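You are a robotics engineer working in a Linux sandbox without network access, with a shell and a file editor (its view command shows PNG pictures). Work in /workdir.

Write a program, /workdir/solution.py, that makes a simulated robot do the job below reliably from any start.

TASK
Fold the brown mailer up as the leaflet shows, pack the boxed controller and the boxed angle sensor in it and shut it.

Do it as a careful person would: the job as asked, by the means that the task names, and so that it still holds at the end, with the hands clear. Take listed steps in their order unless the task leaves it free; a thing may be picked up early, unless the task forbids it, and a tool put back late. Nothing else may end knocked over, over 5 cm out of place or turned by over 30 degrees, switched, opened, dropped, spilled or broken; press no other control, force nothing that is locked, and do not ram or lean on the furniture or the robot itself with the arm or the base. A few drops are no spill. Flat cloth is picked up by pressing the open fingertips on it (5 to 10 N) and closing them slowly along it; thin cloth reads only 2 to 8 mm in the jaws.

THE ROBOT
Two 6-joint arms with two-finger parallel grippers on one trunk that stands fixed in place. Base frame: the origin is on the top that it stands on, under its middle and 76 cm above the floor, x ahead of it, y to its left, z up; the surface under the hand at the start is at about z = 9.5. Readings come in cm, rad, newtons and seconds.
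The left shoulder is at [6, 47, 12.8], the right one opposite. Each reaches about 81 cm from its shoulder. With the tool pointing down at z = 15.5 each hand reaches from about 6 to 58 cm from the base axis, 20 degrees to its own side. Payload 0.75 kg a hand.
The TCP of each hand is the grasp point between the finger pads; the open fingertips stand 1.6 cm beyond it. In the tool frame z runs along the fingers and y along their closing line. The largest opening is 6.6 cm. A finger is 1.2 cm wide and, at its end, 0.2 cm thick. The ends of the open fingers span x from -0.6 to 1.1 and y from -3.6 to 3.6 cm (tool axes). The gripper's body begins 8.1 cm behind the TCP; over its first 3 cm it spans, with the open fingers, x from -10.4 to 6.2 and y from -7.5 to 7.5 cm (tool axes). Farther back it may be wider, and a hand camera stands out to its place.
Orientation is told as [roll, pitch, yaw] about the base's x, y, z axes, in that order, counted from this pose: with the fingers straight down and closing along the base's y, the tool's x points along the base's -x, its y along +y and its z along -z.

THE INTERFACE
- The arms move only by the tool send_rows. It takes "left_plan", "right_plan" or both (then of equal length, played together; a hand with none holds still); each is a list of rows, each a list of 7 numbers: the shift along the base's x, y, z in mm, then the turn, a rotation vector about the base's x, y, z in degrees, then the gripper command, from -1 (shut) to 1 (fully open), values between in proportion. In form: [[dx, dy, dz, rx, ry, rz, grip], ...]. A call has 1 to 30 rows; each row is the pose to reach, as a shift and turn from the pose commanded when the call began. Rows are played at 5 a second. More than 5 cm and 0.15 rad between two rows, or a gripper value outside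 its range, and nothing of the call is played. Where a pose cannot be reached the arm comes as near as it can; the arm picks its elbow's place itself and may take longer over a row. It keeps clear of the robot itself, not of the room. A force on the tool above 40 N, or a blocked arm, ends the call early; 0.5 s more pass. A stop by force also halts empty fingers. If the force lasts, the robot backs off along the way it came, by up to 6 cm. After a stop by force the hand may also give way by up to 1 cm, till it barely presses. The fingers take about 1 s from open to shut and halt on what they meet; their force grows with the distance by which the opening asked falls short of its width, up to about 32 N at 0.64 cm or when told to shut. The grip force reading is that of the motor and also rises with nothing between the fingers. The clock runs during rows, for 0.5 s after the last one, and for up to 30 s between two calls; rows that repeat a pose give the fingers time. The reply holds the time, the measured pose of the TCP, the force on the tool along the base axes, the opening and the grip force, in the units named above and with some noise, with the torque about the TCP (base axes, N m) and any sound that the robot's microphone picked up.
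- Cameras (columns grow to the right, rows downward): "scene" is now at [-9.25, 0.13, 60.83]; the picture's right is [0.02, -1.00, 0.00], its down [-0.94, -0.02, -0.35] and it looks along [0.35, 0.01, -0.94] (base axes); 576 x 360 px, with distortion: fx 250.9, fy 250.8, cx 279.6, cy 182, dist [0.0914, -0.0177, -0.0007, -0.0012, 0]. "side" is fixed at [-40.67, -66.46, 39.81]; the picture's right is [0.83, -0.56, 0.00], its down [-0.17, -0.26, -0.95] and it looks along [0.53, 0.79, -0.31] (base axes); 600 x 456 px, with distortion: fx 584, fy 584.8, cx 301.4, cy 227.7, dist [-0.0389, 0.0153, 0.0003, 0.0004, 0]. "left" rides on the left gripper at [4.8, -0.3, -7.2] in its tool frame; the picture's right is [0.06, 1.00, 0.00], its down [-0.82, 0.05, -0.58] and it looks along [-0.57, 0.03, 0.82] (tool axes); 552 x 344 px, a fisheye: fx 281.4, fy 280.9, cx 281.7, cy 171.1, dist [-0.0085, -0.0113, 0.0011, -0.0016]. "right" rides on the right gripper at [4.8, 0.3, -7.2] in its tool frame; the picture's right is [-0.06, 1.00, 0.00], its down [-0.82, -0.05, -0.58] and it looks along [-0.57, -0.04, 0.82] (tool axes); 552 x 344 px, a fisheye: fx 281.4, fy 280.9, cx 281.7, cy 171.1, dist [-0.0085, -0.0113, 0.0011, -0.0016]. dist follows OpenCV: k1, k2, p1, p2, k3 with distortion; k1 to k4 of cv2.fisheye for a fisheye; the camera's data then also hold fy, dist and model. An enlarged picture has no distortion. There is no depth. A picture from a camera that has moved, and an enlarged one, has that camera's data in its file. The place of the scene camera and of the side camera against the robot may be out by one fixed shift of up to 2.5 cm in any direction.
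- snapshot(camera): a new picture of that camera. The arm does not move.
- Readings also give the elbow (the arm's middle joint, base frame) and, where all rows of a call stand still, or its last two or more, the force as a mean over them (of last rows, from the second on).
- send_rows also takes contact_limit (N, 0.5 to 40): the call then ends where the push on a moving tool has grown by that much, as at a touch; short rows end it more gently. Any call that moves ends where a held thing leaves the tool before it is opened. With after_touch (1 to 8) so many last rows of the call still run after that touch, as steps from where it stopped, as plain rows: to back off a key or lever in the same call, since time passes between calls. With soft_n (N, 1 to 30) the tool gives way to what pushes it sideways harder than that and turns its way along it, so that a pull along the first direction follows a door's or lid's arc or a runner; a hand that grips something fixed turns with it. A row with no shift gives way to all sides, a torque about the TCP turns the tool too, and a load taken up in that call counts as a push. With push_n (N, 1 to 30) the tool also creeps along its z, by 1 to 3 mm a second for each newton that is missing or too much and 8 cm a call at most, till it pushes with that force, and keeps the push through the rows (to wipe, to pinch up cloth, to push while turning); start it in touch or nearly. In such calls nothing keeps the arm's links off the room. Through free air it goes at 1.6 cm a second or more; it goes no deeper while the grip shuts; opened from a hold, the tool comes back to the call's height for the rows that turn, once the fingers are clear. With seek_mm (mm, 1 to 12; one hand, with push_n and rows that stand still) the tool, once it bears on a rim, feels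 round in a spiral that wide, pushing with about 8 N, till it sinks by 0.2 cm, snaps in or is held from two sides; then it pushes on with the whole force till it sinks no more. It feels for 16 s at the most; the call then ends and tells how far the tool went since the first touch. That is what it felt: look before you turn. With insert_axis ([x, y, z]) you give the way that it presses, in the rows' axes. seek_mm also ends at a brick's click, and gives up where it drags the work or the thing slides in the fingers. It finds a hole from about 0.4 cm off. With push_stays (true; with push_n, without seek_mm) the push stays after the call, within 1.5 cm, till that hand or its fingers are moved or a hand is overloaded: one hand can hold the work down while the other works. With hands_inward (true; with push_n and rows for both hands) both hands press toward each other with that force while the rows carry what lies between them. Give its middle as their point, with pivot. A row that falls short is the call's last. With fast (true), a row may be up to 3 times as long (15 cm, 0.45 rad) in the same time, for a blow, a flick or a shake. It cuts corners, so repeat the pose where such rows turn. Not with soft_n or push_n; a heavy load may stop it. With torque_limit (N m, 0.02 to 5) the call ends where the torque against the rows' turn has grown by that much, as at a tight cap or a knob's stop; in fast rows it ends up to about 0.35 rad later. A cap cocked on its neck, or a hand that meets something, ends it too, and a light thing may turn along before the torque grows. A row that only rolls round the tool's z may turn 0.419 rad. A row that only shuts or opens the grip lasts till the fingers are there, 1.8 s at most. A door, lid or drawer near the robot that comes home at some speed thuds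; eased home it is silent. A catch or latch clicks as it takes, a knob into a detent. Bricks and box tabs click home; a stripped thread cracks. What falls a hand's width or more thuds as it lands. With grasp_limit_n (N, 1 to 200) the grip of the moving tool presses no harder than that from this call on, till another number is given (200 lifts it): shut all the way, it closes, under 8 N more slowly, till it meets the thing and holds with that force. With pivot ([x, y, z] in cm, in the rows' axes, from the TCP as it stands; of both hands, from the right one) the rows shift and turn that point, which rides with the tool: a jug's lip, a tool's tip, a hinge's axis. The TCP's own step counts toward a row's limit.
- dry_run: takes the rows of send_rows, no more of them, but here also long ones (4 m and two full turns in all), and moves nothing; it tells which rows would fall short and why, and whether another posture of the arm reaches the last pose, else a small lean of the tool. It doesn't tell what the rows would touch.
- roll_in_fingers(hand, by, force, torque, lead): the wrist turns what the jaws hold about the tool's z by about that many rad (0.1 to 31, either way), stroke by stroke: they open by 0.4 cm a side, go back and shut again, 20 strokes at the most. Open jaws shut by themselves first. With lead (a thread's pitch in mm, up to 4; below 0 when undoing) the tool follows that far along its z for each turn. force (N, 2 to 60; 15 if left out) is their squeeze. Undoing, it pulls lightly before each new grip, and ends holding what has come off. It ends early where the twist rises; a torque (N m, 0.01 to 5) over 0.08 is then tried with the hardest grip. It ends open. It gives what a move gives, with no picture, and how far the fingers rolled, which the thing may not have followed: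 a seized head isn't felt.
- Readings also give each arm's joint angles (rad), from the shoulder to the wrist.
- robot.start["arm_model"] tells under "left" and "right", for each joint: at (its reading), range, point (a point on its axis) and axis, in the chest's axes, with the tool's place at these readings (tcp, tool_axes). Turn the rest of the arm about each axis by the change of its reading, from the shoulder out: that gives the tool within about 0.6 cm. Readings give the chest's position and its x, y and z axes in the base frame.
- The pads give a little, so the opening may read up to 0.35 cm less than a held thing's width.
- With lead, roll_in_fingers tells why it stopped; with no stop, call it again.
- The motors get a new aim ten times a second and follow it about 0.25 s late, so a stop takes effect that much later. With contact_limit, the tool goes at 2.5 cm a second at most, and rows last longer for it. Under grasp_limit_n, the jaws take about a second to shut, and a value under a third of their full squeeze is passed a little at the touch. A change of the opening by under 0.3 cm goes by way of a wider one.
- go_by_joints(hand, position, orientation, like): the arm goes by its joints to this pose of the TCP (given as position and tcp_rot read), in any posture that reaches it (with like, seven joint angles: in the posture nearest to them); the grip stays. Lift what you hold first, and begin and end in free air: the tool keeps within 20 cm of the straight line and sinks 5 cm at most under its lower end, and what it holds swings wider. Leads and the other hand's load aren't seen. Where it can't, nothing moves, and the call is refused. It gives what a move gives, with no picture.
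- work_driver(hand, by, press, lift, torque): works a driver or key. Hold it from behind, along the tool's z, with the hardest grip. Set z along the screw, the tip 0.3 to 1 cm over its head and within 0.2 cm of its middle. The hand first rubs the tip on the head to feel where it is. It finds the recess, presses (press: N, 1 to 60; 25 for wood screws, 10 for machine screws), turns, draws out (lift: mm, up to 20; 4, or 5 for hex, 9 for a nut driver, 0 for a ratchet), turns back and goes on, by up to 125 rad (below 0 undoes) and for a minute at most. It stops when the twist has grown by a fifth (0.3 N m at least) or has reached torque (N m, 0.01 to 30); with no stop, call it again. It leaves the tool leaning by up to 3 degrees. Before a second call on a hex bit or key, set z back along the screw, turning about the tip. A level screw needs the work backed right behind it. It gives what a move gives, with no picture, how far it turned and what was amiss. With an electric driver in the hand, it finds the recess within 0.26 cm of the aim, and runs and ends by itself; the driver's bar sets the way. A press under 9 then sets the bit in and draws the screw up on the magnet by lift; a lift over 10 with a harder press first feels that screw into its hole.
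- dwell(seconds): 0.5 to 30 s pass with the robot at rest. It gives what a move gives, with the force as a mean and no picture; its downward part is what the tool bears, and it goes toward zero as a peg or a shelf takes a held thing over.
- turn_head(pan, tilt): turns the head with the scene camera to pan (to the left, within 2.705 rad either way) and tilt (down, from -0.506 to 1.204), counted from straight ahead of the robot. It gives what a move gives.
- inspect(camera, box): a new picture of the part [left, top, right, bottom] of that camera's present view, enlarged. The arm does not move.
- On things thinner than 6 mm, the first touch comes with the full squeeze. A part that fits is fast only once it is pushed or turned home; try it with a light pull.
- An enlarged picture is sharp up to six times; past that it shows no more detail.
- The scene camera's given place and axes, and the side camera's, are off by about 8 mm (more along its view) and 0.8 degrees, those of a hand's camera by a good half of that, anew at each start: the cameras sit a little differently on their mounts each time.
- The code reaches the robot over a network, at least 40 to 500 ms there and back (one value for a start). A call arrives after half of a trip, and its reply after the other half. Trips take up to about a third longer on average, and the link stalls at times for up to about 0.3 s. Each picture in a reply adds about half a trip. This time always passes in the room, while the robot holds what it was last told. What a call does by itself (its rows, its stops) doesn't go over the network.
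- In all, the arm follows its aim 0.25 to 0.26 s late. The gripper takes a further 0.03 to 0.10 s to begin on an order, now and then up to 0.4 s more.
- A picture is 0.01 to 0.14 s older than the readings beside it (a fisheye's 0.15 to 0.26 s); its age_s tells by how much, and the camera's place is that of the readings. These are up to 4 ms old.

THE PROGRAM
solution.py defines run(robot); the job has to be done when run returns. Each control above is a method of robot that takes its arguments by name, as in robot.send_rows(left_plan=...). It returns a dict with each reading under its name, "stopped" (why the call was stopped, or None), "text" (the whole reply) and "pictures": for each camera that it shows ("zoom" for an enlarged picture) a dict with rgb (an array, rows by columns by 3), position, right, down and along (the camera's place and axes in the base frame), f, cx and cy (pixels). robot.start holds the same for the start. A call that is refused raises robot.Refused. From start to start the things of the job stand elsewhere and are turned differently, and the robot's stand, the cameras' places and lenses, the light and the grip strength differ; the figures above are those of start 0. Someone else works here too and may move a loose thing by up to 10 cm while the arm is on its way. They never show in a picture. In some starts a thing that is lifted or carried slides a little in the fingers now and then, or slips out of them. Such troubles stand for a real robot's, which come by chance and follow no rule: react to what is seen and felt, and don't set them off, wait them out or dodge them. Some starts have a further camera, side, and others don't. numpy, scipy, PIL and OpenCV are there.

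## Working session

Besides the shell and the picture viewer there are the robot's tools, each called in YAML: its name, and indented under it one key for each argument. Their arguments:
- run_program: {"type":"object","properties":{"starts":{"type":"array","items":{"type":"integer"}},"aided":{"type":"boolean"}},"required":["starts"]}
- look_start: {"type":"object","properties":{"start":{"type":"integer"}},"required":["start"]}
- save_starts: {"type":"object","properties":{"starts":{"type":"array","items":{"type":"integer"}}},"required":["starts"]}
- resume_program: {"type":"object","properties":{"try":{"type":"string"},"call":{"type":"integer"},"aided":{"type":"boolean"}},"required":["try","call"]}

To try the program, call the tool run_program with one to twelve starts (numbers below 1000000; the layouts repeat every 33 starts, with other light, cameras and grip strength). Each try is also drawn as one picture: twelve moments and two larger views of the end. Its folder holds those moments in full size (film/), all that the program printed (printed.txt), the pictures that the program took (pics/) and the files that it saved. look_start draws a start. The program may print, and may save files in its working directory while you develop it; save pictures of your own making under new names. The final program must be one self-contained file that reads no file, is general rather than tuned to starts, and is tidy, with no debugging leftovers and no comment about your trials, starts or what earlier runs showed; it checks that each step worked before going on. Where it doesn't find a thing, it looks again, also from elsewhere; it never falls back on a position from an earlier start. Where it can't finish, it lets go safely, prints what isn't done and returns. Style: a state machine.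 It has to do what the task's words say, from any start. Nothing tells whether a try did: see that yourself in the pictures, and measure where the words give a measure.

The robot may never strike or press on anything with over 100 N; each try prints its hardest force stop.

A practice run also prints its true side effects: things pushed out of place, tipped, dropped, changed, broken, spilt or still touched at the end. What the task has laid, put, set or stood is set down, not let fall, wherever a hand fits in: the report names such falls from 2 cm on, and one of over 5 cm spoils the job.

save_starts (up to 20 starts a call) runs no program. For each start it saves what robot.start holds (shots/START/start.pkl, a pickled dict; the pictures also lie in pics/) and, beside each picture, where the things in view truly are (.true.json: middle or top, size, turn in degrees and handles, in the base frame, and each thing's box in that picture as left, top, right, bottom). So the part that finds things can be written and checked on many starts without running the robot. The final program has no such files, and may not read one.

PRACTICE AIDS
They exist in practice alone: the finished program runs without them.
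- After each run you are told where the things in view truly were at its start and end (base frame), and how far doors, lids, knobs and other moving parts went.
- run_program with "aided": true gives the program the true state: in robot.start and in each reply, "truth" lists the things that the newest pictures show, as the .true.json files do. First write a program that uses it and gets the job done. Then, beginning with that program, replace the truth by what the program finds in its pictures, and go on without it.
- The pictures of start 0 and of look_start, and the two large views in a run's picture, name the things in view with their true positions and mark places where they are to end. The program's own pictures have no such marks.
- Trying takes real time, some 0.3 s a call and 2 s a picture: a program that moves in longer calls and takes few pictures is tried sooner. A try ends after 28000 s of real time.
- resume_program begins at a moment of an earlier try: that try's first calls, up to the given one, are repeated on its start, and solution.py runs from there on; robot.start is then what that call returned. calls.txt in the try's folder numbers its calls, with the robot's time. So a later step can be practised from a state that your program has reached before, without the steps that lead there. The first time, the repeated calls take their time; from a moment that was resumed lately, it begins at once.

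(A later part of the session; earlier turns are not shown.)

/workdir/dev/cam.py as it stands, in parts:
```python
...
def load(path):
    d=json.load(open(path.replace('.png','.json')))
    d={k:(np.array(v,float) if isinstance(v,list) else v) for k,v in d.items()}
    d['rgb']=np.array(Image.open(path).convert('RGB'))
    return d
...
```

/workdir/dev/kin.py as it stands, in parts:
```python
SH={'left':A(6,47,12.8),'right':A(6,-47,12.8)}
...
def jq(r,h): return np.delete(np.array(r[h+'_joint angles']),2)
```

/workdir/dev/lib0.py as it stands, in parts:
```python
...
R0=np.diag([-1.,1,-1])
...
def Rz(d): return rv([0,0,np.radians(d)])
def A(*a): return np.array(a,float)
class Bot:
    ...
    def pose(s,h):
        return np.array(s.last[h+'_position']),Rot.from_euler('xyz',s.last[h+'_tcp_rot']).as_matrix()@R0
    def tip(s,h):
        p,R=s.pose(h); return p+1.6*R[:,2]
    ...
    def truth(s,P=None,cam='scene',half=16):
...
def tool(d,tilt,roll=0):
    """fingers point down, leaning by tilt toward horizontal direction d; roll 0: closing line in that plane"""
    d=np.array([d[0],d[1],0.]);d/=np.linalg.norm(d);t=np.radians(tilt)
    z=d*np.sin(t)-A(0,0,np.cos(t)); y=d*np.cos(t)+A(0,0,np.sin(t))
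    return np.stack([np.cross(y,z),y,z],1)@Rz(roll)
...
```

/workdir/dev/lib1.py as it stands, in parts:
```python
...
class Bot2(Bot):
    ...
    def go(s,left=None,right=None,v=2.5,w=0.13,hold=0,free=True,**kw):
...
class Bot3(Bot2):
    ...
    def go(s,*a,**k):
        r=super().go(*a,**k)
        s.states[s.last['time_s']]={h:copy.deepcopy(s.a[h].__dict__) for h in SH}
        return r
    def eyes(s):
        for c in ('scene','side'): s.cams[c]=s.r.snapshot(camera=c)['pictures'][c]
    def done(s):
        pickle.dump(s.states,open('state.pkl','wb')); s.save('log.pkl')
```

```bash
cd /workdir; sed -n '/^def run/,$p' runs/009_start18/solution.py; head -70 runs/009_start18/log.txt
```

```text
def run(robot):
    b=Bot(robot)
    f=open('log.txt','w')
    def rec(tag):
        for h in SH:
            qm=jq(b.last,h);qc=ik(h,*b.cmd[h],qm)
            print(tag,h[0],'%.1f'%b.last['time_s'],'qc',np.round(qc,3).tolist(),'lag mrad',np.round((qm-qc)*1000).astype(int),'e',b.pose(h)[0]-b.cmd[h][0],'F',b.last[h+'_ft_force'],file=f)
    RR=tool(A(0,1),30,0);RL=R0
    l=A(12,26,10);r=A(16,0,10)
    b.go(left=(l+A(0,0,8),R0,-1),right=(r+A(0,0,12),R0,-1))
    b.go(left=(l,RL,-1),right=(r,RR,-1));rec('at')
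    for d,n in [((0,0,.5),6),((0,0,0),2),((0,0,-.5),7),((0,.5,0),4),((0,-.5,0),5),((.5,0,0),4),((-.5,0,0),4),((0,0,4),1),((0,0,-4),1)]:
        for i in range(n):
            l=l+d;r=r+d
            b.go(left=(l,RL,-1),right=(r,RR,-1),v=5);rec(str(d))
    for i in range(3):
        b.last=robot.dwell(seconds=3);rec('dwell')
    f.close()
at l 4.4 qc [1.292, -0.394, 2.348, 0.0, 1.188, 1.292] lag mrad [ 19 -23  -6  -5  11  17] e [-0.29 -0.02  0.67] F [0.3, 0.3, 0.8]
at r 4.4 qc [1.301, 0.151, 1.862, 0.227, 0.633, 1.152] lag mrad [  8  13 -10 -19  15  24] e [-0.19 -0.01 -0.36] F [0.6, 4.3, -1.7]
(0, 0, 0.5) l 5.4 qc [1.292, -0.402, 2.336, 0.0, 1.208, 1.292] lag mrad [ 19 -13   8  -5   3  17] e [-0.36  0.26  0.08] F [0.4, 1.5, -0.7]
(0, 0, 0.5) r 5.4 qc [1.301, 0.144, 1.853, 0.222, 0.648, 1.158] lag mrad [ 5 11  6 -7  1 15] e [-0.2  -0.23 -0.75] F [0.9, 0.5, -1.8]
(0, 0, 0.5) l 6.3 qc [1.292, -0.408, 2.323, 0.0, 1.227, 1.292] lag mrad [19 -7 14 -7  0 17] e [-0.4   0.4  -0.24] F [0.4, 0.2, -2.2]
(0, 0, 0.5) r 6.3 qc [1.301, 0.137, 1.844, 0.218, 0.663, 1.163] lag mrad [ 5 11 13 -7  0 12] e [-0.18 -0.43 -0.97] F [0.4, -0.1, -2.1]
(0, 0, 0.5) l 7.2 qc [1.292, -0.415, 2.31, 0.0, 1.246, 1.292] lag mrad [19  0 15 -7  0 17] e [-0.37  0.38 -0.34] F [-0.5, 0.5, -2.4]
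(0, 0, 0.5) r 7.2 qc [1.301, 0.131, 1.835, 0.214, 0.679, 1.169] lag mrad [  5  10  15 -10  -4  13] e [-0.15 -0.41 -1.02] F [-0.1, -0.2, -3.3]
(0, 0, 0.5) l 8.1 qc [1.292, -0.42, 2.297, 0.0, 1.265, 1.292] lag mrad [15  3 12 -7  0 15] e [-0.3   0.32 -0.43] F [0.2, -0.6, -2.2]
(0, 0, 0.5) r 8.1 qc [1.301, 0.125, 1.825, 0.21, 0.694, 1.174] lag mrad [ 5 11 15 -9 -1 13] e [-0.17 -0.39 -0.98] F [0.4, -0.7, -2.0]
(0, 0, 0.5) l 9.0 qc [1.292, -0.426, 2.284, 0.0, 1.284, 1.292] lag mrad [15  2 15 -7  2 15] e [-0.32  0.44 -0.48] F [-0.7, -0.5, -2.9]
(0, 0, 0.5) r 9.0 qc [1.301, 0.119, 1.815, 0.206, 0.71, 1.179] lag mrad [ 5 12 12 -9 -3 11] e [-0.15 -0.36 -0.99] F [0.7, -0.7, -2.6]
(0, 0, 0.5) l 9.9 qc [1.292, -0.431, 2.27, 0.0, 1.302, 1.292] lag mrad [15  3 16 -7  0 15] e [-0.3   0.4  -0.52] F [-1.6, -1.1, -2.6]
(0, 0, 0.5) r 9.9 qc [1.301, 0.113, 1.805, 0.202, 0.725, 1.184] lag mrad [ 5 11 15 -7 -1 10] e [-0.16 -0.44 -1.02] F [-0.5, -0.6, -2.5]
(0, 0, 0) l 10.9 qc [1.292, -0.431, 2.27, 0.0, 1.302, 1.292] lag mrad [15  3 16 -7  0 15] e [-0.3   0.38 -0.48] F [0.2, -1.4, -3.3]
(0, 0, 0) r 10.9 qc [1.301, 0.113, 1.805, 0.202, 0.725, 1.184] lag mrad [ 3  9 14 -8 -1 10] e [-0.15 -0.42 -0.97] F [-0.5, -0.8, -3.4]
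(0, 0, 0) l 11.8 qc [1.292, -0.431, 2.27, 0.0, 1.302, 1.292] lag mrad [14  2 15 -7  0 15] e [-0.28  0.4  -0.44] F [0.4, -0.7, -2.6]
(0, 0, 0) r 11.8 qc [1.301, 0.113, 1.805, 0.202, 0.725, 1.184] lag mrad [ 3  9 14 -8 -1 10] e [-0.16 -0.37 -0.9 ] F [0.1, 0.3, -2.7]
(0, 0, -0.5) l 12.7 qc [1.292, -0.426, 2.284, 0.0, 1.284, 1.292] lag mrad [14 -3  1 -7 11 15] e [-0.24  0.21  0.1 ] F [0.3, -3.1, 0.7]
(0, 0, -0.5) r 12.7 qc [1.301, 0.119, 1.815, 0.206, 0.71, 1.179] lag mrad [  3   3   4 -11   7  15] e [-0.11 -0.25 -0.31] F [0.3, 2.5, 0.2]
(0, 0, -0.5) l 13.6 qc [1.292, -0.42, 2.297, 0.0, 1.265, 1.292] lag mrad [14 -9 -4 -7 11 15] e [-0.22  0.14  0.3 ] F [-0.1, -1.5, 0.7]
(0, 0, -0.5) r 13.6 qc [1.301, 0.125, 1.825, 0.21, 0.694, 1.174] lag mrad [  3  -3   1 -11   6  16] e [-0.09 -0.13  0.08] F [0.4, 3.7, -0.3]
(0, 0, -0.5) l 14.6 qc [1.292, -0.415, 2.31, 0.0, 1.246, 1.292] lag mrad [ 14 -14  -4  -7  14  14] e [-0.19  0.12  0.49] F [0.6, -2.1, 2.1]
(0, 0, -0.5) r 14.6 qc [1.301, 0.131, 1.835, 0.214, 0.679, 1.169] lag mrad [  3  -9  -2 -13   7  21] e [-0.05 -0.15  0.46] F [0.5, 1.9, 2.2]
(0, 0, -0.5) l 15.5 qc [1.292, -0.408, 2.323, 0.0, 1.227, 1.292] lag mrad [ 14 -21  -5  -7  12  14] e [-0.17  0.1   0.59] F [1.3, -1.5, 2.0]
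(0, 0, -0.5) r 15.5 qc [1.301, 0.137, 1.844, 0.218, 0.663, 1.163] lag mrad [  5 -15   4 -14   5  20] e [-0.06 -0.23  0.57] F [0.5, 2.8, 1.3]
(0, 0, -0.5) l 16.4 qc [1.292, -0.402, 2.336, 0.0, 1.208, 1.292] lag mrad [ 14 -27  -1  -7  12  14] e [-0.22  0.22  0.64] F [0.7, -0.3, 1.4]
(0, 0, -0.5) r 16.4 qc [1.301, 0.144, 1.853, 0.222, 0.648, 1.158] lag mrad [  5 -22   2 -11   5  17] e [-0.1  -0.16  0.96] F [0.6, 1.2, 1.7]
(0, 0, -0.5) l 17.3 qc [1.292, -0.394, 2.348, 0.0, 1.188, 1.292] lag mrad [ 14 -25  -4  -7  13  14] e [-0.17  0.08  0.68] F [-0.2, 0.4, 1.8]
(0, 0, -0.5) r 17.3 qc [1.301, 0.151, 1.862, 0.227, 0.633, 1.152] lag mrad [  5 -29   2 -11   6  17] e [-0.11 -0.18  1.22] F [-0.9, 1.3, 1.8]
(0, 0, -0.5) l 18.1 qc [1.292, -0.387, 2.36, 0.0, 1.168, 1.292] lag mrad [ 14 -25  -6  -7  14  14] e [-0.15  0.08  0.7 ] F [1.0, 0.1, 1.5]
(0, 0, -0.5) r 18.1 qc [1.301, 0.158, 1.871, 0.232, 0.617, 1.146] lag mrad [  5 -31   7 -12   4  20] e [-0.11 -0.29  1.16] F [-0.2, 1.7, 1.2]
(0, 0.5, 0) l 19.0 qc [1.286, -0.404, 2.374, 0.0, 1.172, 1.286] lag mrad [16 -8 -4 -7 10 16] e [-0.21  0.04  0.26] F [0.0, -1.7, 0.6]
(0, 0.5, 0) r 19.0 qc [1.305, 0.172, 1.851, 0.227, 0.622, 1.153] lag mrad [  1 -32  25  -7  -2  13] e [-0.11 -0.78  0.61] F [-0.1, -4.1, 0.3]
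(0, 0.5, 0) l 20.0 qc [1.279, -0.422, 2.387, 0.0, 1.176, 1.279] lag mrad [13  1 -3 -7  6 14] e [-0.11 -0.02  0.08] F [1.9, -3.9, -0.5]
(0, 0.5, 0) r 20.0 qc [1.308, 0.187, 1.831, 0.223, 0.627, 1.161] lag mrad [  3 -32  24 -10  -4  14] e [-0.14 -0.64  0.63] F [-0.6, -3.6, -1.4]
(0, 0.5, 0) l 20.9 qc [1.272, -0.44, 2.4, 0.0, 1.181, 1.272] lag mrad [16 -2 -2 -7  6 16] e [-0.19 -0.02  0.12] F [0.9, -4.2, -0.1]
(0, 0.5, 0) r 20.9 qc [1.312, 0.201, 1.81, 0.219, 0.633, 1.168] lag mrad [  0 -28  24  -8  -6  12] e [-0.05 -0.62  0.56] F [-0.3, -3.7, -0.4]
(0, 0.5, 0) l 21.9 qc [1.265, -0.458, 2.414, 0.0, 1.186, 1.265] lag mrad [13 -1 -5 -7  6 14] e [-0.12 -0.03  0.17] F [0.6, -3.6, 0.5]
(0, 0.5, 0) r 21.9 qc [1.315, 0.215, 1.79, 0.214, 0.638, 1.175] lag mrad [  1 -28  25  -8  -6  12] e [-0.11 -0.65  0.55] F [-0.3, -4.6, -0.4]
(0, -0.5, 0) l 22.8 qc [1.272, -0.44, 2.4, 0.0, 1.181, 1.272] lag mrad [  6 -19  10  -7  11   6] e [-0.12  0.5   0.14] F [-0.4, 0.7, -0.3]
(0, -0.5, 0) r 22.8 qc [1.312, 0.201, 1.81, 0.219, 0.633, 1.168] lag mrad [  4 -14   3 -13   1  19] e [-0.1  -0.14  0.54] F [-0.1, 1.3, 0.9]
(0, -0.5, 0) l 23.7 qc [1.279, -0.422, 2.387, 0.0, 1.176, 1.279] lag mrad [ 11 -25  15  -7  11   9] e [-0.23  0.6   0.13] F [-0.3, 3.5, -1.1]
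(0, -0.5, 0) r 23.7 qc [1.308, 0.187, 1.831, 0.223, 0.627, 1.161] lag mrad [  6   0   2 -12   7  19] e [-0.18 -0.17 -0.09] F [1.0, 4.2, 0.3]
(0, -0.5, 0) l 24.6 qc [1.286, -0.404, 2.374, 0.0, 1.172, 1.286] lag mrad [  7 -24  15  -7   8   7] e [-0.19  0.62  0.08] F [-0.9, 3.4, -1.1]
(0, -0.5, 0) r 24.6 qc [1.305, 0.172, 1.851, 0.227, 0.622, 1.153] lag mrad [  4   8   3 -11   5  18] e [-0.16 -0.2  -0.46] F [1.2, 3.9, 0.2]
(0, -0.5, 0) l 25.5 qc [1.292, -0.387, 2.36, 0.0, 1.168, 1.292] lag mrad [  8 -23  15  -7   7   8] e [-0.23  0.6   0.05] F [0.0, 2.5, -1.5]
(0, -0.5, 0) r 25.5 qc [1.301, 0.158, 1.871, 0.232, 0.617, 1.146] lag mrad [  6   8   2 -12   4  20] e [-0.17 -0.16 -0.44] F [1.3, 4.8, -0.5]
(0, -0.5, 0) l 26.4 qc [1.299, -0.37, 2.346, 0.0, 1.165, 1.299] lag mrad [ 10 -21  17  -7   4  10] e [-0.26  0.58  0.02] F [-1.0, 3.8, -1.5]
(0, -0.5, 0) r 26.4 qc [1.298, 0.144, 1.891, 0.237, 0.613, 1.138] lag mrad [  4   6   1 -12   5  19] e [-0.19 -0.19 -0.37] F [1.0, 5.4, -0.8]
(0.5, 0, 0) l 27.3 qc [1.277, -0.365, 2.342, 0.0, 1.164, 1.277] lag mrad [ 13 -21  16  -7   4  15] e [-0.33  0.51  0.02] F [-1.0, 2.8, -1.5]
(0.5, 0, 0) r 27.3 qc [1.285, 0.148, 1.885, 0.246, 0.617, 1.119] lag mrad [  5   0   9 -12   1  19] e [-0.2  -0.33 -0.36] F [-0.4, 1.9, -2.1]
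(0.5, 0, 0) l 28.2 qc [1.256, -0.359, 2.338, 0.0, 1.163, 1.256] lag mrad [ 15 -23  16  -7   5  15] e [-0.38  0.52  0.08] F [-1.5, 3.1, -1.6]
(0.5, 0, 0) r 28.2 qc [1.272, 0.152, 1.879, 0.256, 0.622, 1.101] lag mrad [  4  -4  13 -12  -1  18] e [-0.22 -0.45 -0.33] F [0.0, -0.9, -1.6]
(0.5, 0, 0) l 29.2 qc [1.235, -0.354, 2.333, 0.0, 1.162, 1.235] lag mrad [ 13 -26  16  -7   6  13] e [-0.33  0.56  0.13] F [-1.3, 2.7, -1.7]
(0.5, 0, 0) r 29.2 qc [1.259, 0.157, 1.873, 0.265, 0.626, 1.083] lag mrad [  5  -9  15 -10  -1  15] e [-0.21 -0.47 -0.15] F [-0.7, -2.5, -0.9]
(0.5, 0, 0) l 30.1 qc [1.215, -0.348, 2.328, 0.0, 1.161, 1.215] lag mrad [ 12 -24  16  -7   7  12] e [-0.36  0.54  0.13] F [-1.4, 2.8, -0.4]
(0.5, 0, 0) r 30.1 qc [1.247, 0.161, 1.866, 0.273, 0.631, 1.065] lag mrad [  3 -13  17  -9  -1  15] e [-0.23 -0.52 -0.03] F [-1.0, -1.5, -0.3]
(-0.5, 0, 0) l 30.9 qc [1.235, -0.354, 2.333, 0.0, 1.162, 1.235] lag mrad [  2 -16   7  -7   6   2] e [-0.03  0.37  0.17] F [-0.4, 0.3, -0.9]
(-0.5, 0, 0) r 30.9 qc [1.259, 0.157, 1.873, 0.265, 0.626, 1.083] lag mrad [-1 -9 10 -7  4  8] e [-0.01 -0.43 -0.02] F [1.0, 0.1, 0.2]
(-0.5, 0, 0) l 31.9 qc [1.256, -0.359, 2.338, 0.0, 1.163, 1.256] lag mrad [  1 -11   2  -7   5   1] e [0.03 0.21 0.21] F [0.3, -1.2, 0.2]
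(-0.5, 0, 0) r 31.9 qc [1.272, 0.152, 1.879, 0.256, 0.622, 1.101] lag mrad [ 0 -4  4 -6  3 11] e [-0.01 -0.27  0.  ] F [1.8, 3.4, 0.0]
(-0.5, 0, 0) l 32.8 qc [1.277, -0.365, 2.342, 0.0, 1.164, 1.277] lag mrad [ 4 -5 -2 -7  4  4] e [0.02 0.07 0.18] F [1.1, -1.7, 0.7]
(-0.5, 0, 0) r 32.8 qc [1.285, 0.148, 1.885, 0.246, 0.617, 1.119] lag mrad [ 1  0  2 -9  4 15] e [-0.03 -0.18 -0.06] F [1.1, 3.3, 0.2]
(-0.5, 0, 0) l 33.7 qc [1.299, -0.37, 2.346, 0.0, 1.165, 1.299] lag mrad [ 5  2 -6 -7  3  7] e [ 0.03 -0.07  0.13] F [1.7, -2.9, 0.3]
(-0.5, 0, 0) r 33.7 qc [1.298, 0.144, 1.891, 0.237, 0.613, 1.138] lag mrad [  1   3   1 -10   5  14] e [ 0.   -0.21 -0.21] F [1.0, 3.7, 0.5]
(0, 0, 4) l 34.6 qc [1.299, -0.419, 2.244, 0.0, 1.316, 1.299] lag mrad [  8  14  16  -7 -10   8] e [-0.11  0.23 -0.75] F [0.2, -1.0, -2.2]
(0, 0, 4) r 34.6 qc [1.298, 0.093, 1.814, 0.202, 0.737, 1.182] lag mrad [ 4  5 24 -8 -9 15] e [-0.18 -0.51 -1.02] F [0.0, -0.6, -2.2]
(0, 0, -4) l 35.5 qc [1.299, -0.37, 2.346, 0.0, 1.165, 1.299] lag mrad [  8 -19  -6  -7   8   8] e [-0.07  0.    0.59] F [0.8, 0.1, 1.1]
(0, 0, -4) r 35.5 qc [1.298, 0.144, 1.891, 0.237, 0.613, 1.138] lag mrad [  4 -31   4 -15   7  23] e [-0.12 -0.28  1.22] F [0.4, 0.4, 1.9]
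```

```bash
cd /workdir; python3 - <<'EOF'
import pickle
s=pickle.load(open('shots/18/start.pkl','rb'))
print(s.keys()); print(s['text'][:1500]); print(s['arm_model']['right'])
EOF
```

```text
dict_keys(['stopped', 'text', 'time_s', 'left_position', 'left_tcp_rot', 'left_ft_force', 'left_torque', 'left_grip_width', 'left_finger_force', 'left_joint angles', 'left_elbow', 'right_position', 'right_tcp_rot', 'right_ft_force', 'right_torque', 'right_grip_width', 'right_finger_force', 'right_joint angles', 'right_elbow', 'chest position', 'chest axes', 'head pan, tilt', 'pictures', 'arm_model'])
time_s: 0.0
left_position: [30.64, 28.46, 32.23]
left_tcp_rot: [0.004, 0.009, -0.002]
left_ft_force: [-0.6, -1.0, -0.1]
left_torque: [-0.02, -0.01, 0.04]
left_grip_width: 6.61
left_finger_force: 0.1
left_joint angles: [0.644, -0.119, 0.0, 1.389, 0.002, 1.881, 0.641]
left_elbow: [8.0, 45.69, 43.37]
right_position: [28.98, 1.28, 20.49]
right_tcp_rot: [-0.012, 0.007, 0.002]
right_ft_force: [0.0, 0.2, -0.8]
right_torque: [-0.04, 0.02, 0.03]
right_grip_width: 6.59
right_finger_force: 0.1
right_joint angles: [1.126, 0.829, 0.0, 0.337, 0.002, 1.988, 1.126]
right_elbow: [17.27, -23.33, 28.69]
chest position: [0.01, 0.0, 12.8]
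chest axes: [[1.0, -0.0002, 0.0], [0.0002, 1.0, 0.0], [0.0, 0.0, 1.0]]
head pan, tilt: [0.166, 1.084]
{'at': [1.12626, 0.82955, 0.0, 0.33685, 0.00175, 1.98863, 1.12504], 'range': [[-3.05433, 3.05433], [-1.81514, 1.22173], [0.0, 0.0], [0.03491, 3.10669], [-3.05433, 3.05433], [-1.8326, 2.19911], [-3.05433, 3.05433]], 'point': [[6.0, -47.0, -4.8], [6.0, -47.0, 0.0], [6.0, -47.0, 0.0], [17.24, -23.39, 15.86], [25.15, -6.79, 23.73], [29.1, 1.51, 27.67], [29.03, 1.39, 17.19]], 'axis': [[0.0, 0.0, 1.0], [-0.9028, 0.43, 0.0], [0.0, 0.0, 0.0], [-0.9028, 0.43, 0.0], [0.3953, 0.83, 0.3934], [-0.9031, 0.4294, 0.0016], [-0.0072, -0.0116, -0.9999]], 'slides': [False, False, False, False, False, False, False], 'tcp': [28.97, 1.28, 7.69], 'tool_axes': [[-1.0, -0.0012, 0.0065], [-0.0013, 0.9999, -0.0116], [-0.0064, -0.0116, -0.9999]]}
```

```bash
cd /workdir; cat > dev/e.py <<'EOF'
def run(robot):
    b=Bot3(robot,'015'); b.eyes()
    a=b.a['right']; 
    for j,w in ((1,0.020),(2,0.011),(4,0.005)):
        a.x[j,0]+=(w-a.x[j,1])*a.s[j]; a.x[j,1]=w
    a.P[:]=np.diag([1e-5,1e-8])
    try: exp(b,robot)
    finally: b.done()
def exp(b,robot):
    F=Rz(-68);o=A(10.4,21.0,0)
    M=lambda u,v,z:o+F@A(u,v,z)
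    L=lambda p:F.T@(p-o)
    p=b.a['right'].des[0]
    b.go(right=(p+F@A(-0.3,0,1.6),None,-1),v=3.1,free=False)
    print(L(b.tip('right')),F.T@b.last['right_ft_force'],b.last['right_grip_width'],b.last['right_finger_force'],end='')
    b.truth(M(18,-2.5,1.6),'side',6)
EOF
cat dev/lib0.py dev/kin.py dev/lib1.py dev/e.py > solution.py
```

```text
(no output)
```

resume_program:
  try: "015_start18"
  call: 18
  aided: true

```text
start 18: the program ran to its end; ended at 29 s after 4 calls; force stops 0; side effects: mailer is still touched; picture: runs/019_start18/film.png
truly, at the start (base frame, cm): brown mailer middle [10.4, 21.0, 0.1], turned -68.0 degrees; boxed controller middle [8.6, -22.5, 1.4], turned -96.0 degrees; brown mailer inside top [10.8, 21.2, 0.3], turned -68.0 degrees; boxed angle sensor middle [-0.1, -21.6, 1.4], turned -96.0 degrees; red battery lead middle [34.3, -5.0, 12.0]; red crocodile clip middle [40.9, -7.8, 20.3], turned -85.0 degrees; lead battery middle [44.3, -8.1, 14.9], turned -85.0 degrees; brown mailer right inner wall middle [17.2, 4.3, 0.1], turned to -0.0 degrees (shut 90.0, open 0.0); red motor switch middle [28.8, -21.0, 11.8], turned to 12.0 degrees (shut -12.0, open 12.0); brown mailer right wall top middle [15.9, 7.3, 0.1], turned to -0.0 degrees (shut 90.0, open 0.0); black switch box middle [28.8, -21.0, 10.5], turned -90.0 degrees; brown mailer right back ear middle [21.4, 14.7, 0.1], turned to 0.0 degrees (shut 90.0, open 0.0); brown mailer right lid wing middle [28.7, 18.1, 0.1], turned to 0.0 degrees (shut 90.0, open 0.0); grey usb cable middle [49.0, -1.1, 4.1]; brown mailer right outer wall middle [14.6, 10.5, 0.1], turned to -0.0 degrees (shut 90.0, open 0.0); black battery lead middle [40.1, -22.7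, 13.5]
truly, at the end (base frame, cm): brown mailer middle [10.4, 20.9, 0.1], turned -68.0 degrees; boxed controller middle [8.6, -22.5, 1.4], turned -96.0 degrees; brown mailer inside top [10.8, 21.0, 0.3], turned -68.0 degrees; boxed angle sensor middle [-0.1, -21.6, 1.4], turned -96.0 degrees; brown mailer right inner wall middle [17.2, 4.1, 0.2], turned to 0.9 degrees (shut 90.0, open 0.0); brown mailer right wall top middle [16.0, 7.2, 0.1], turned to 1.0 degrees (shut 90.0, open 0.0); brown mailer left outer wall middle [6.2, 31.4, 0.1], turned to 0.0 degrees (shut 90.0, open 0.0); brown mailer left back ear middle [13.9, 33.1, 0.1], turned to 0.0 degrees (shut 90.0, open 0.0); brown mailer right outer wall middle [14.7, 10.4, 0.1], turned to -0.0 degrees (shut 90.0, open 0.0); brown mailer left wall top middle [4.9, 34.6, 0.1], turned to -0.0 degrees (shut 90.0, open 0.0); brown mailer back wall middle [17.9, 23.9, 0.1], turned to 0.0 degrees (shut 90.0, open 0.0); brown mailer left front ear middle [-0.6, 27.3, 0.1], turned to 0.0 degrees (shut 90.0, open 0.0); brown mailer right front ear middle [6.9, 8.6, 0.1], turned to -0.0 degrees (shut 90.0, open 0.0); brown mailer front wall middle [3.0, 17.9, 0.1], turned to 0.1 degrees (shut 90.0, open 0.0); brown mailer left inner wall middle [3.6, 37.6, 0.1], turned to -0.0 degrees (shut 90.0, open 0.0); brown mailer right back ear middle [21.5, 14.5, 0.1], turned to 0.0 degrees (shut 90.0, open 0.0)
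truly, parts that move: brown mailer right inner wall turns from 90 (shut) to 0 (open) degrees: -0 at the start, -0 to 0.9 on the way, 0.9 at the end; red motor switch turns from -12 (shut) to 12 (open) degrees: 12 at the start, 12 to 12 on the way, 12 at the end; brown mailer right wall top turns from 90 (shut) to 0 (open) degrees: -0 at the start, -0 to 1 on the way, 1 at the end; brown mailer right back ear turns from 90 (shut) to 0 (open) degrees: 0 at the start, 0 to 0 on the way, 0 at the end; brown mailer right lid wing turns from 90 (shut) to 0 (open) degrees: 0 at the start, 0 to 0 on the way, 0 at the end; brown mailer right outer wall turns from 90 (shut) to 0 (open) degrees: -0 at the start, -0 to -0 on the way, -0 at the end; brown mailer left outer wall turns from 90 (shut) to 0 (open) degrees: 0 at the start, 0 to 0 on the way, 0 at the end; brown mailer left back ear turns from 90 (shut) to 0 (open) degrees: 0 at the start, 0 to 0 on the way, 0 at the end
[18.28 -2.51  2.69] [-0.09  0.04 -1.6 ] 2.81 0.1  TRUTH {'M': ([10.4, 20.9, 0.1], -68.0, 0), 'right inner wall': 0.9, 'right wall top': 1.0}
```

```bash
cd /workdir; for r in 013 014; do sed -n '/^def run/,$p' runs/${r}_start18/solution.py; cat runs/${r}_start18/printed.txt | cut -c1-220 | head -40; done; sed -n '/^def exp/,$p' runs/015_start18/solution.py
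```

```text
def run(robot):
    b=Bot3(robot); b.eyes()
    try: exp(b,robot)
    finally: b.done()
def exp(b,robot):
    F=Rz(-68);o=A(10.4,21.0,0)
    M=lambda u,v,z:o+F@A(u,v,z)
    RR=tool(-F[:,0],45,0); f=3.3*RR[:,1]
    b.go(right=(M(19.0,-2.5,2.3)+f,RR,1),v=0.4); b.show('',['right'])
    b.go(right=(M(18.5,-2.5,2.8)+f,RR,1),v=0.4); b.show('',['right'])
    b.truth(M(14,0,5),'side',12)
    b.go(right=(M(19.5,-2.5,2.0)+f,RR,1),v=0.4)
    b.go(right=(M(23,-2.5,2.0)+f,RR,1),v=1)
    def look(tag):
        print(tag,F.T@b.last['right_ft_force'],end=''); b.truth(M(11,0,3),'scene',12)
    look('r')
    b.go(right=(M(23,-2.5,3)+f,RR,-1),hold=4)
    b.go(right=[(M(23,-2.5,1.0),RR,-1),(M(20.3,-2.5,1.0),RR,-1)],v=0.5)
    def P(r,a,du=0,dz=0): a=np.radians(a); return (M(8.15+r*np.cos(a)+du,-2,0.7+r*np.sin(a)+dz),RR,-1)
    b.go(right=[P(11,a) for a in (8,18,28,38)],v=1); look('45')
    b.truth(M(12,0,5),'side',12)
    b.go(right=[P(11,20),P(12,3)],v=1); look('rel')
    b.go(right=[P(11,a) for a in (10,20,30,45,60,75)]+[P(5,85),P(5,90)],v=1.5); look('90')
    b.truth(M(12,0,5),'side',12)
    b.go(right=[P(11,50),P(12,5)],v=1.5); look('rel')
    b.last=robot.dwell(seconds=10); look('rel+10')
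    b.truth(M(12,0,5),'side',12)
 r tip [15.49  4.15  5.44] err [ 1.16 -0.46  0.8 ] rot [ 0.2 -0.8 -0.8] F [4.7, -34.7, 10.4] w 6.6
STOP stopped in row 2 (right hand): the force on the tool passed its limit at 40 N (the reading
 r tip [15.41  4.63  5.74] err [0. 0. 0.] rot [0. 0. 0.] F [0.2, 1.8, 0.4] w 6.59
  TRUTH {'M': ([10.1, 22.5, 0.1], -67.0, 0), 'right inner wall': 5.1}
r [-3.05  2.85 -1.9 ]  TRUTH {'M': ([10.1, 22.5, 0.1], -67.0, 0), 'right inner wall': 3.4, 'right wall top': -1.5}
45 [ 0.63 -0.58 -1.9 ]  TRUTH {'M': ([10.1, 22.9, 0.1], -66.0, 0), 'right inner wall': 3.6, 'right wall top': -1.2}
  TRUTH {'M': ([10.1, 22.9, 0.1], -66.0, 0), 'right inner wall': 3.6, 'right wall top': -1.2}
rel [-2.09  2.03  3.4 ]  TRUTH {'M': ([10.1, 22.9, 0.1], -66.0, 0), 'right inner wall': 3.6, 'right wall top': -1.2}
90 [ 4.41 -2.97  0.7 ]  TRUTH {'M': ([10.1, 22.9, 0.1], -66.0, 0), 'right wall top': -1.2, 'right inner wall': 3.6}
  TRUTH {'M': ([10.1, 22.9, 0.1], -66.0, 0), 'right wall top': -1.2, 'right inner wall': 3.6}
rel [-0.13  0.48  1.2 ]  TRUTH {'M': ([10.1, 22.9, 0.1], -66.0, 0), 'right inner wall': 3.6, 'right wall top': -1.2}
rel+10 [ 0.37 -0.15  0.4 ]  TRUTH {'M': ([10.1, 22.9, 0.1], -66.0, 0), 'right inner wall': 3.6, 'right wall top': -1.2}
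  TRUTH {'M': ([10.1, 22.9, 0.1], -66.0, 0), 'right inner wall': 3.6, 'right wall top': -1.2}
def run(robot):
    b=Bot3(robot); b.head(0.3,1.204)
    try: exp(b,robot)
    finally: b.done()
def exp(b,robot):
    F=Rz(-68);o=A(10.4,21.0,0)
    M=lambda u,v,z:o+F@A(u,v,z)
    L=lambda p:F.T@(p-o)
    RR=tool(-F[:,0],45,0); f=3.3*RR[:,1]
    b.go(left=(M(-5,0,14),R0,-1),right=(A(18,-5,22),R0,1))
    b.go(left=(M(-5,0,3),tool(F[:,0],15,180),-1),right=(M(23,-2.5,4)+f,RR,1))
    b.go(left=(M(-5,0,1),None,-1),right=(M(22.0,-2.5,1.6)+f,RR,1),v=1); b.settle(['right'])
    b.touch('left',8)
    z=(b.touch('right',4,0.15)-f)[2]
    u=22
    for i in range(14):
        u-=0.15
        b.go(right=(M(u,-2.5,z)+f,RR,1),free=False)
        if (F.T@b.last['right_ft_force'])[0]>8: break
    ue=L(b.tip('right')-f)[0]; print('edge',u,ue)
    def look(tag):
        print(tag,F.T@b.last['right_ft_force'],end=''); b.truth(M(11,0,3),'scene',12)
    def P(r,a,g=1): a=np.radians(a); return (M(ue-12.9+r*np.cos(a),-2.5,z+r*np.sin(a))+f*(g>0),RR,g)
    b.go(right=[P(12.65,a) for a in (2,4,8,12,16,20)],v=0.4,free=False); look('20')
    b.truth(M(14,0,5),'side',12)
    b.go(right=[P(12.5,25),P(12,30),P(11,36),P(10,42)],v=0.6,free=False); look('40')
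    b.truth(M(14,0,5),'side',12)
    b.go(right=[P(11,25),P(12,10),P(12.5,3)],v=1); look('rel')
    b.go(right=[P(16,8),P(16,12,-1),P(15,2,-1),P(11.5,2,-1)],v=1.5); look('under')
    b.go(right=[P(11.5,a,-1) for a in (10,20,30,45,60,75)]+[P(5,85,-1),P(5,90,-1)],v=1.5); look('90')
    b.truth(M(12,0,5),'side',12)
    b.go(right=[P(11,50,-1),P(12,5,-1)],v=1.5); look('rel')
    b.last=robot.dwell(seconds=10); look('rel+10')
    b.truth(M(12,0,5),'side',12)
touch l tip [ 8.53 25.57  0.58] err [ 0.01 -0.06  0.18] rot [-0.4 -0.4  0. ] F [-1.3, 5.4, 15.7] w 0.0
touch r tip [15.55  1.73  3.3 ] err [ 0.1  -0.1   0.12] rot [ 0.1  0.3 -0.4] F [1.4, -4.2, 8.4] w 6.59
edge 20.95000000000001 21.222143735103998
20 [-0.06 -1.49 -3.3 ]  TRUTH {'M': ([10.5, 20.8, 0.1], -68.0, 0)}
  TRUTH {'M': ([10.5, 20.8, 0.1], -68.0, 0)}
40 [ 3.11 -2.44  0.3 ]  TRUTH {'M': ([10.5, 20.8, 0.1], -68.0, 0)}
  TRUTH {'M': ([10.5, 20.8, 0.1], -68.0, 0)}
rel [-0.13  1.02  1.9 ]  TRUTH {'M': ([10.5, 20.8, 0.1], -68.0, 0)}
under [ 2.11 -1.18  3.3 ]  TRUTH {'M': ([10.5, 20.8, 0.1], -68.0, 0)}
90 [ 3.41 -2.24  0.2 ]  TRUTH {'M': ([10.5, 20.8, 0.1], -68.0, 0)}
  TRUTH {'M': ([10.5, 20.8, 0.1], -68.0, 0)}
rel [-0.63  1.65  2.  ]  TRUTH {'M': ([10.5, 20.8, 0.1], -68.0, 0)}
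rel+10 [ 0.3  -0.34  0.8 ]  TRUTH {'M': ([10.5, 20.8, 0.1], -68.0, 0)}
  TRUTH {'M': ([10.5, 20.8, 0.1], -68.0, 0)}
def exp(b,robot):
    F=Rz(-68);o=A(10.4,21.0,0)
    M=lambda u,v,z:o+F@A(u,v,z)
    L=lambda p:F.T@(p-o)
    RR=tool(-F[:,0],10,0); f=3.3*RR[:,1]
    b.go(left=(M(-5,0,14),R0,-1),right=(A(18,-5,22),R0,1))
    b.go(left=(M(-5,0,3),tool(F[:,0],15,180),-1),right=(M(23,-2.5,4)+f,RR,1))
    b.go(left=(M(-5,0,1),None,-1),right=(M(21.9,-2.5,1.0)+f,RR,1),v=1); b.settle(['right'])
    b.touch('left',8)
    z=(b.touch('right',4,0.15)-f)[2]
    def look(tag):
        print(tag,F.T@b.last['right_ft_force'],b.last['right_grip_width'],b.last['right_finger_force'],end=''); b.truth(M(11,0,3),'scene',12)
    b.go(right=(M(21.9,-2.5,z)+f,RR,1),free=False)
    for i in range(3):
        b.go(right=(None,None,-1),hold=3,free=False,grasp_limit_n=4); print(b.last['time_s'],b.last['right_grip_width'],b.last['right_finger_force'],F.T@b.last['right_ft_force'])
    b.truth(M(20,-1,0.5),'side',4)
    def P(r,a,g=-1): a=np.radians(a); return (M(9+r*np.cos(a),-2.5,z+r*np.sin(a))+f,RR,g)
    b.go(right=[P(12.9,a) for a in (2,4,8)],v=0.4,free=False); look('8')
    b.truth(M(18,0,2),'side',7)
    b.go(right=[P(12.9,a) for a in (12,16,20)],v=0.4,free=False); look('20')
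    b.truth(M(14,0,5),'side',12)
    b.go(right=[P(12.9,a) for a in (30,40,50)],v=0.6,free=False); look('50')
    b.truth(M(14,0,5),'side',12)
```

```bash
cd /workdir; cat > dev/e.py <<'EOF'
def run(robot):
    rng=np.random.default_rng(1); log=[]; pics=[]
    st=robot.start
    eul=lambda R:[float(x) for x in Rot.from_matrix(R@R0).as_euler('xyz')]
    b=Bot(robot)
    b.go(left=(b.tip('left')*[1,1,0]+A(0,0,31),None,1),right=(b.tip('right')*[1,1,0]+A(0,0,31),None,1),v=4)
    b.go(left=(A(20,26,28),R0,1),right=(A(20,-6,28),R0,1),v=4)
    for h,p in (('left',A(18,26,24)),('right',A(18,-6,24))):
        b.last=robot.go_by_joints(hand=h,position=p.tolist(),orientation=eul(R0))
        print(b.last['text'][:1200] if h=='left' else '')
        b.cmd[h]=(p,R0)
    def rec(tag):
        for h in SH: log.append((h,tag,b.last['time_s'],b.cmd[h],b.pose(h),jq(b.last,h),b.last[h+'_ft_force'],b.last[h+'_torque']))
    rec('j')
    P=[((14,24,8),tool((0,-1),10,180),(14,2,8),tool((0,1),20,0)),
       ((20,20,9),tool((0,-1),30,90),(18,4,9),tool((0,1),45,0)),
       ((10,22,9),tool((1,0),40,0),(14,-2,8),tool((0,1),10,90)),
       ((16,28,9),tool((-1,0),35,180),(14,10,8),tool((0,1),35,-90))]
    for l,RL,r,RR in P:
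        l=A(*l);r=A(*r)
        b.go(left=(l+A(0,0,4),RL,1),right=(r+A(0,0,4),RR,1),v=3); rec('m')
        for d in [(0,0,-3),(0,0,2.5),(2,2,0),(-2,-2,0),(0,2,-2),(0,-2,0)]:
            l=l+A(*d)+(A(0,0,4) if d==(0,0,-3) else 0);r=r+A(*d)+(A(0,0,4) if d==(0,0,-3) else 0)
            b.go(left=(l,RL,1),right=(r,RR,1),v=1.0,hold=1); rec('s')
        for c in ('left','right'): pics.append((c,robot.snapshot(camera=c)['pictures'][c],b.pose(c)))
    pickle.dump((log,pics,st.get('truth')),open('cal.pkl','wb'))
EOF
cat dev/lib0.py dev/kin.py dev/e.py > solution.py
```

```text
(no output)
```

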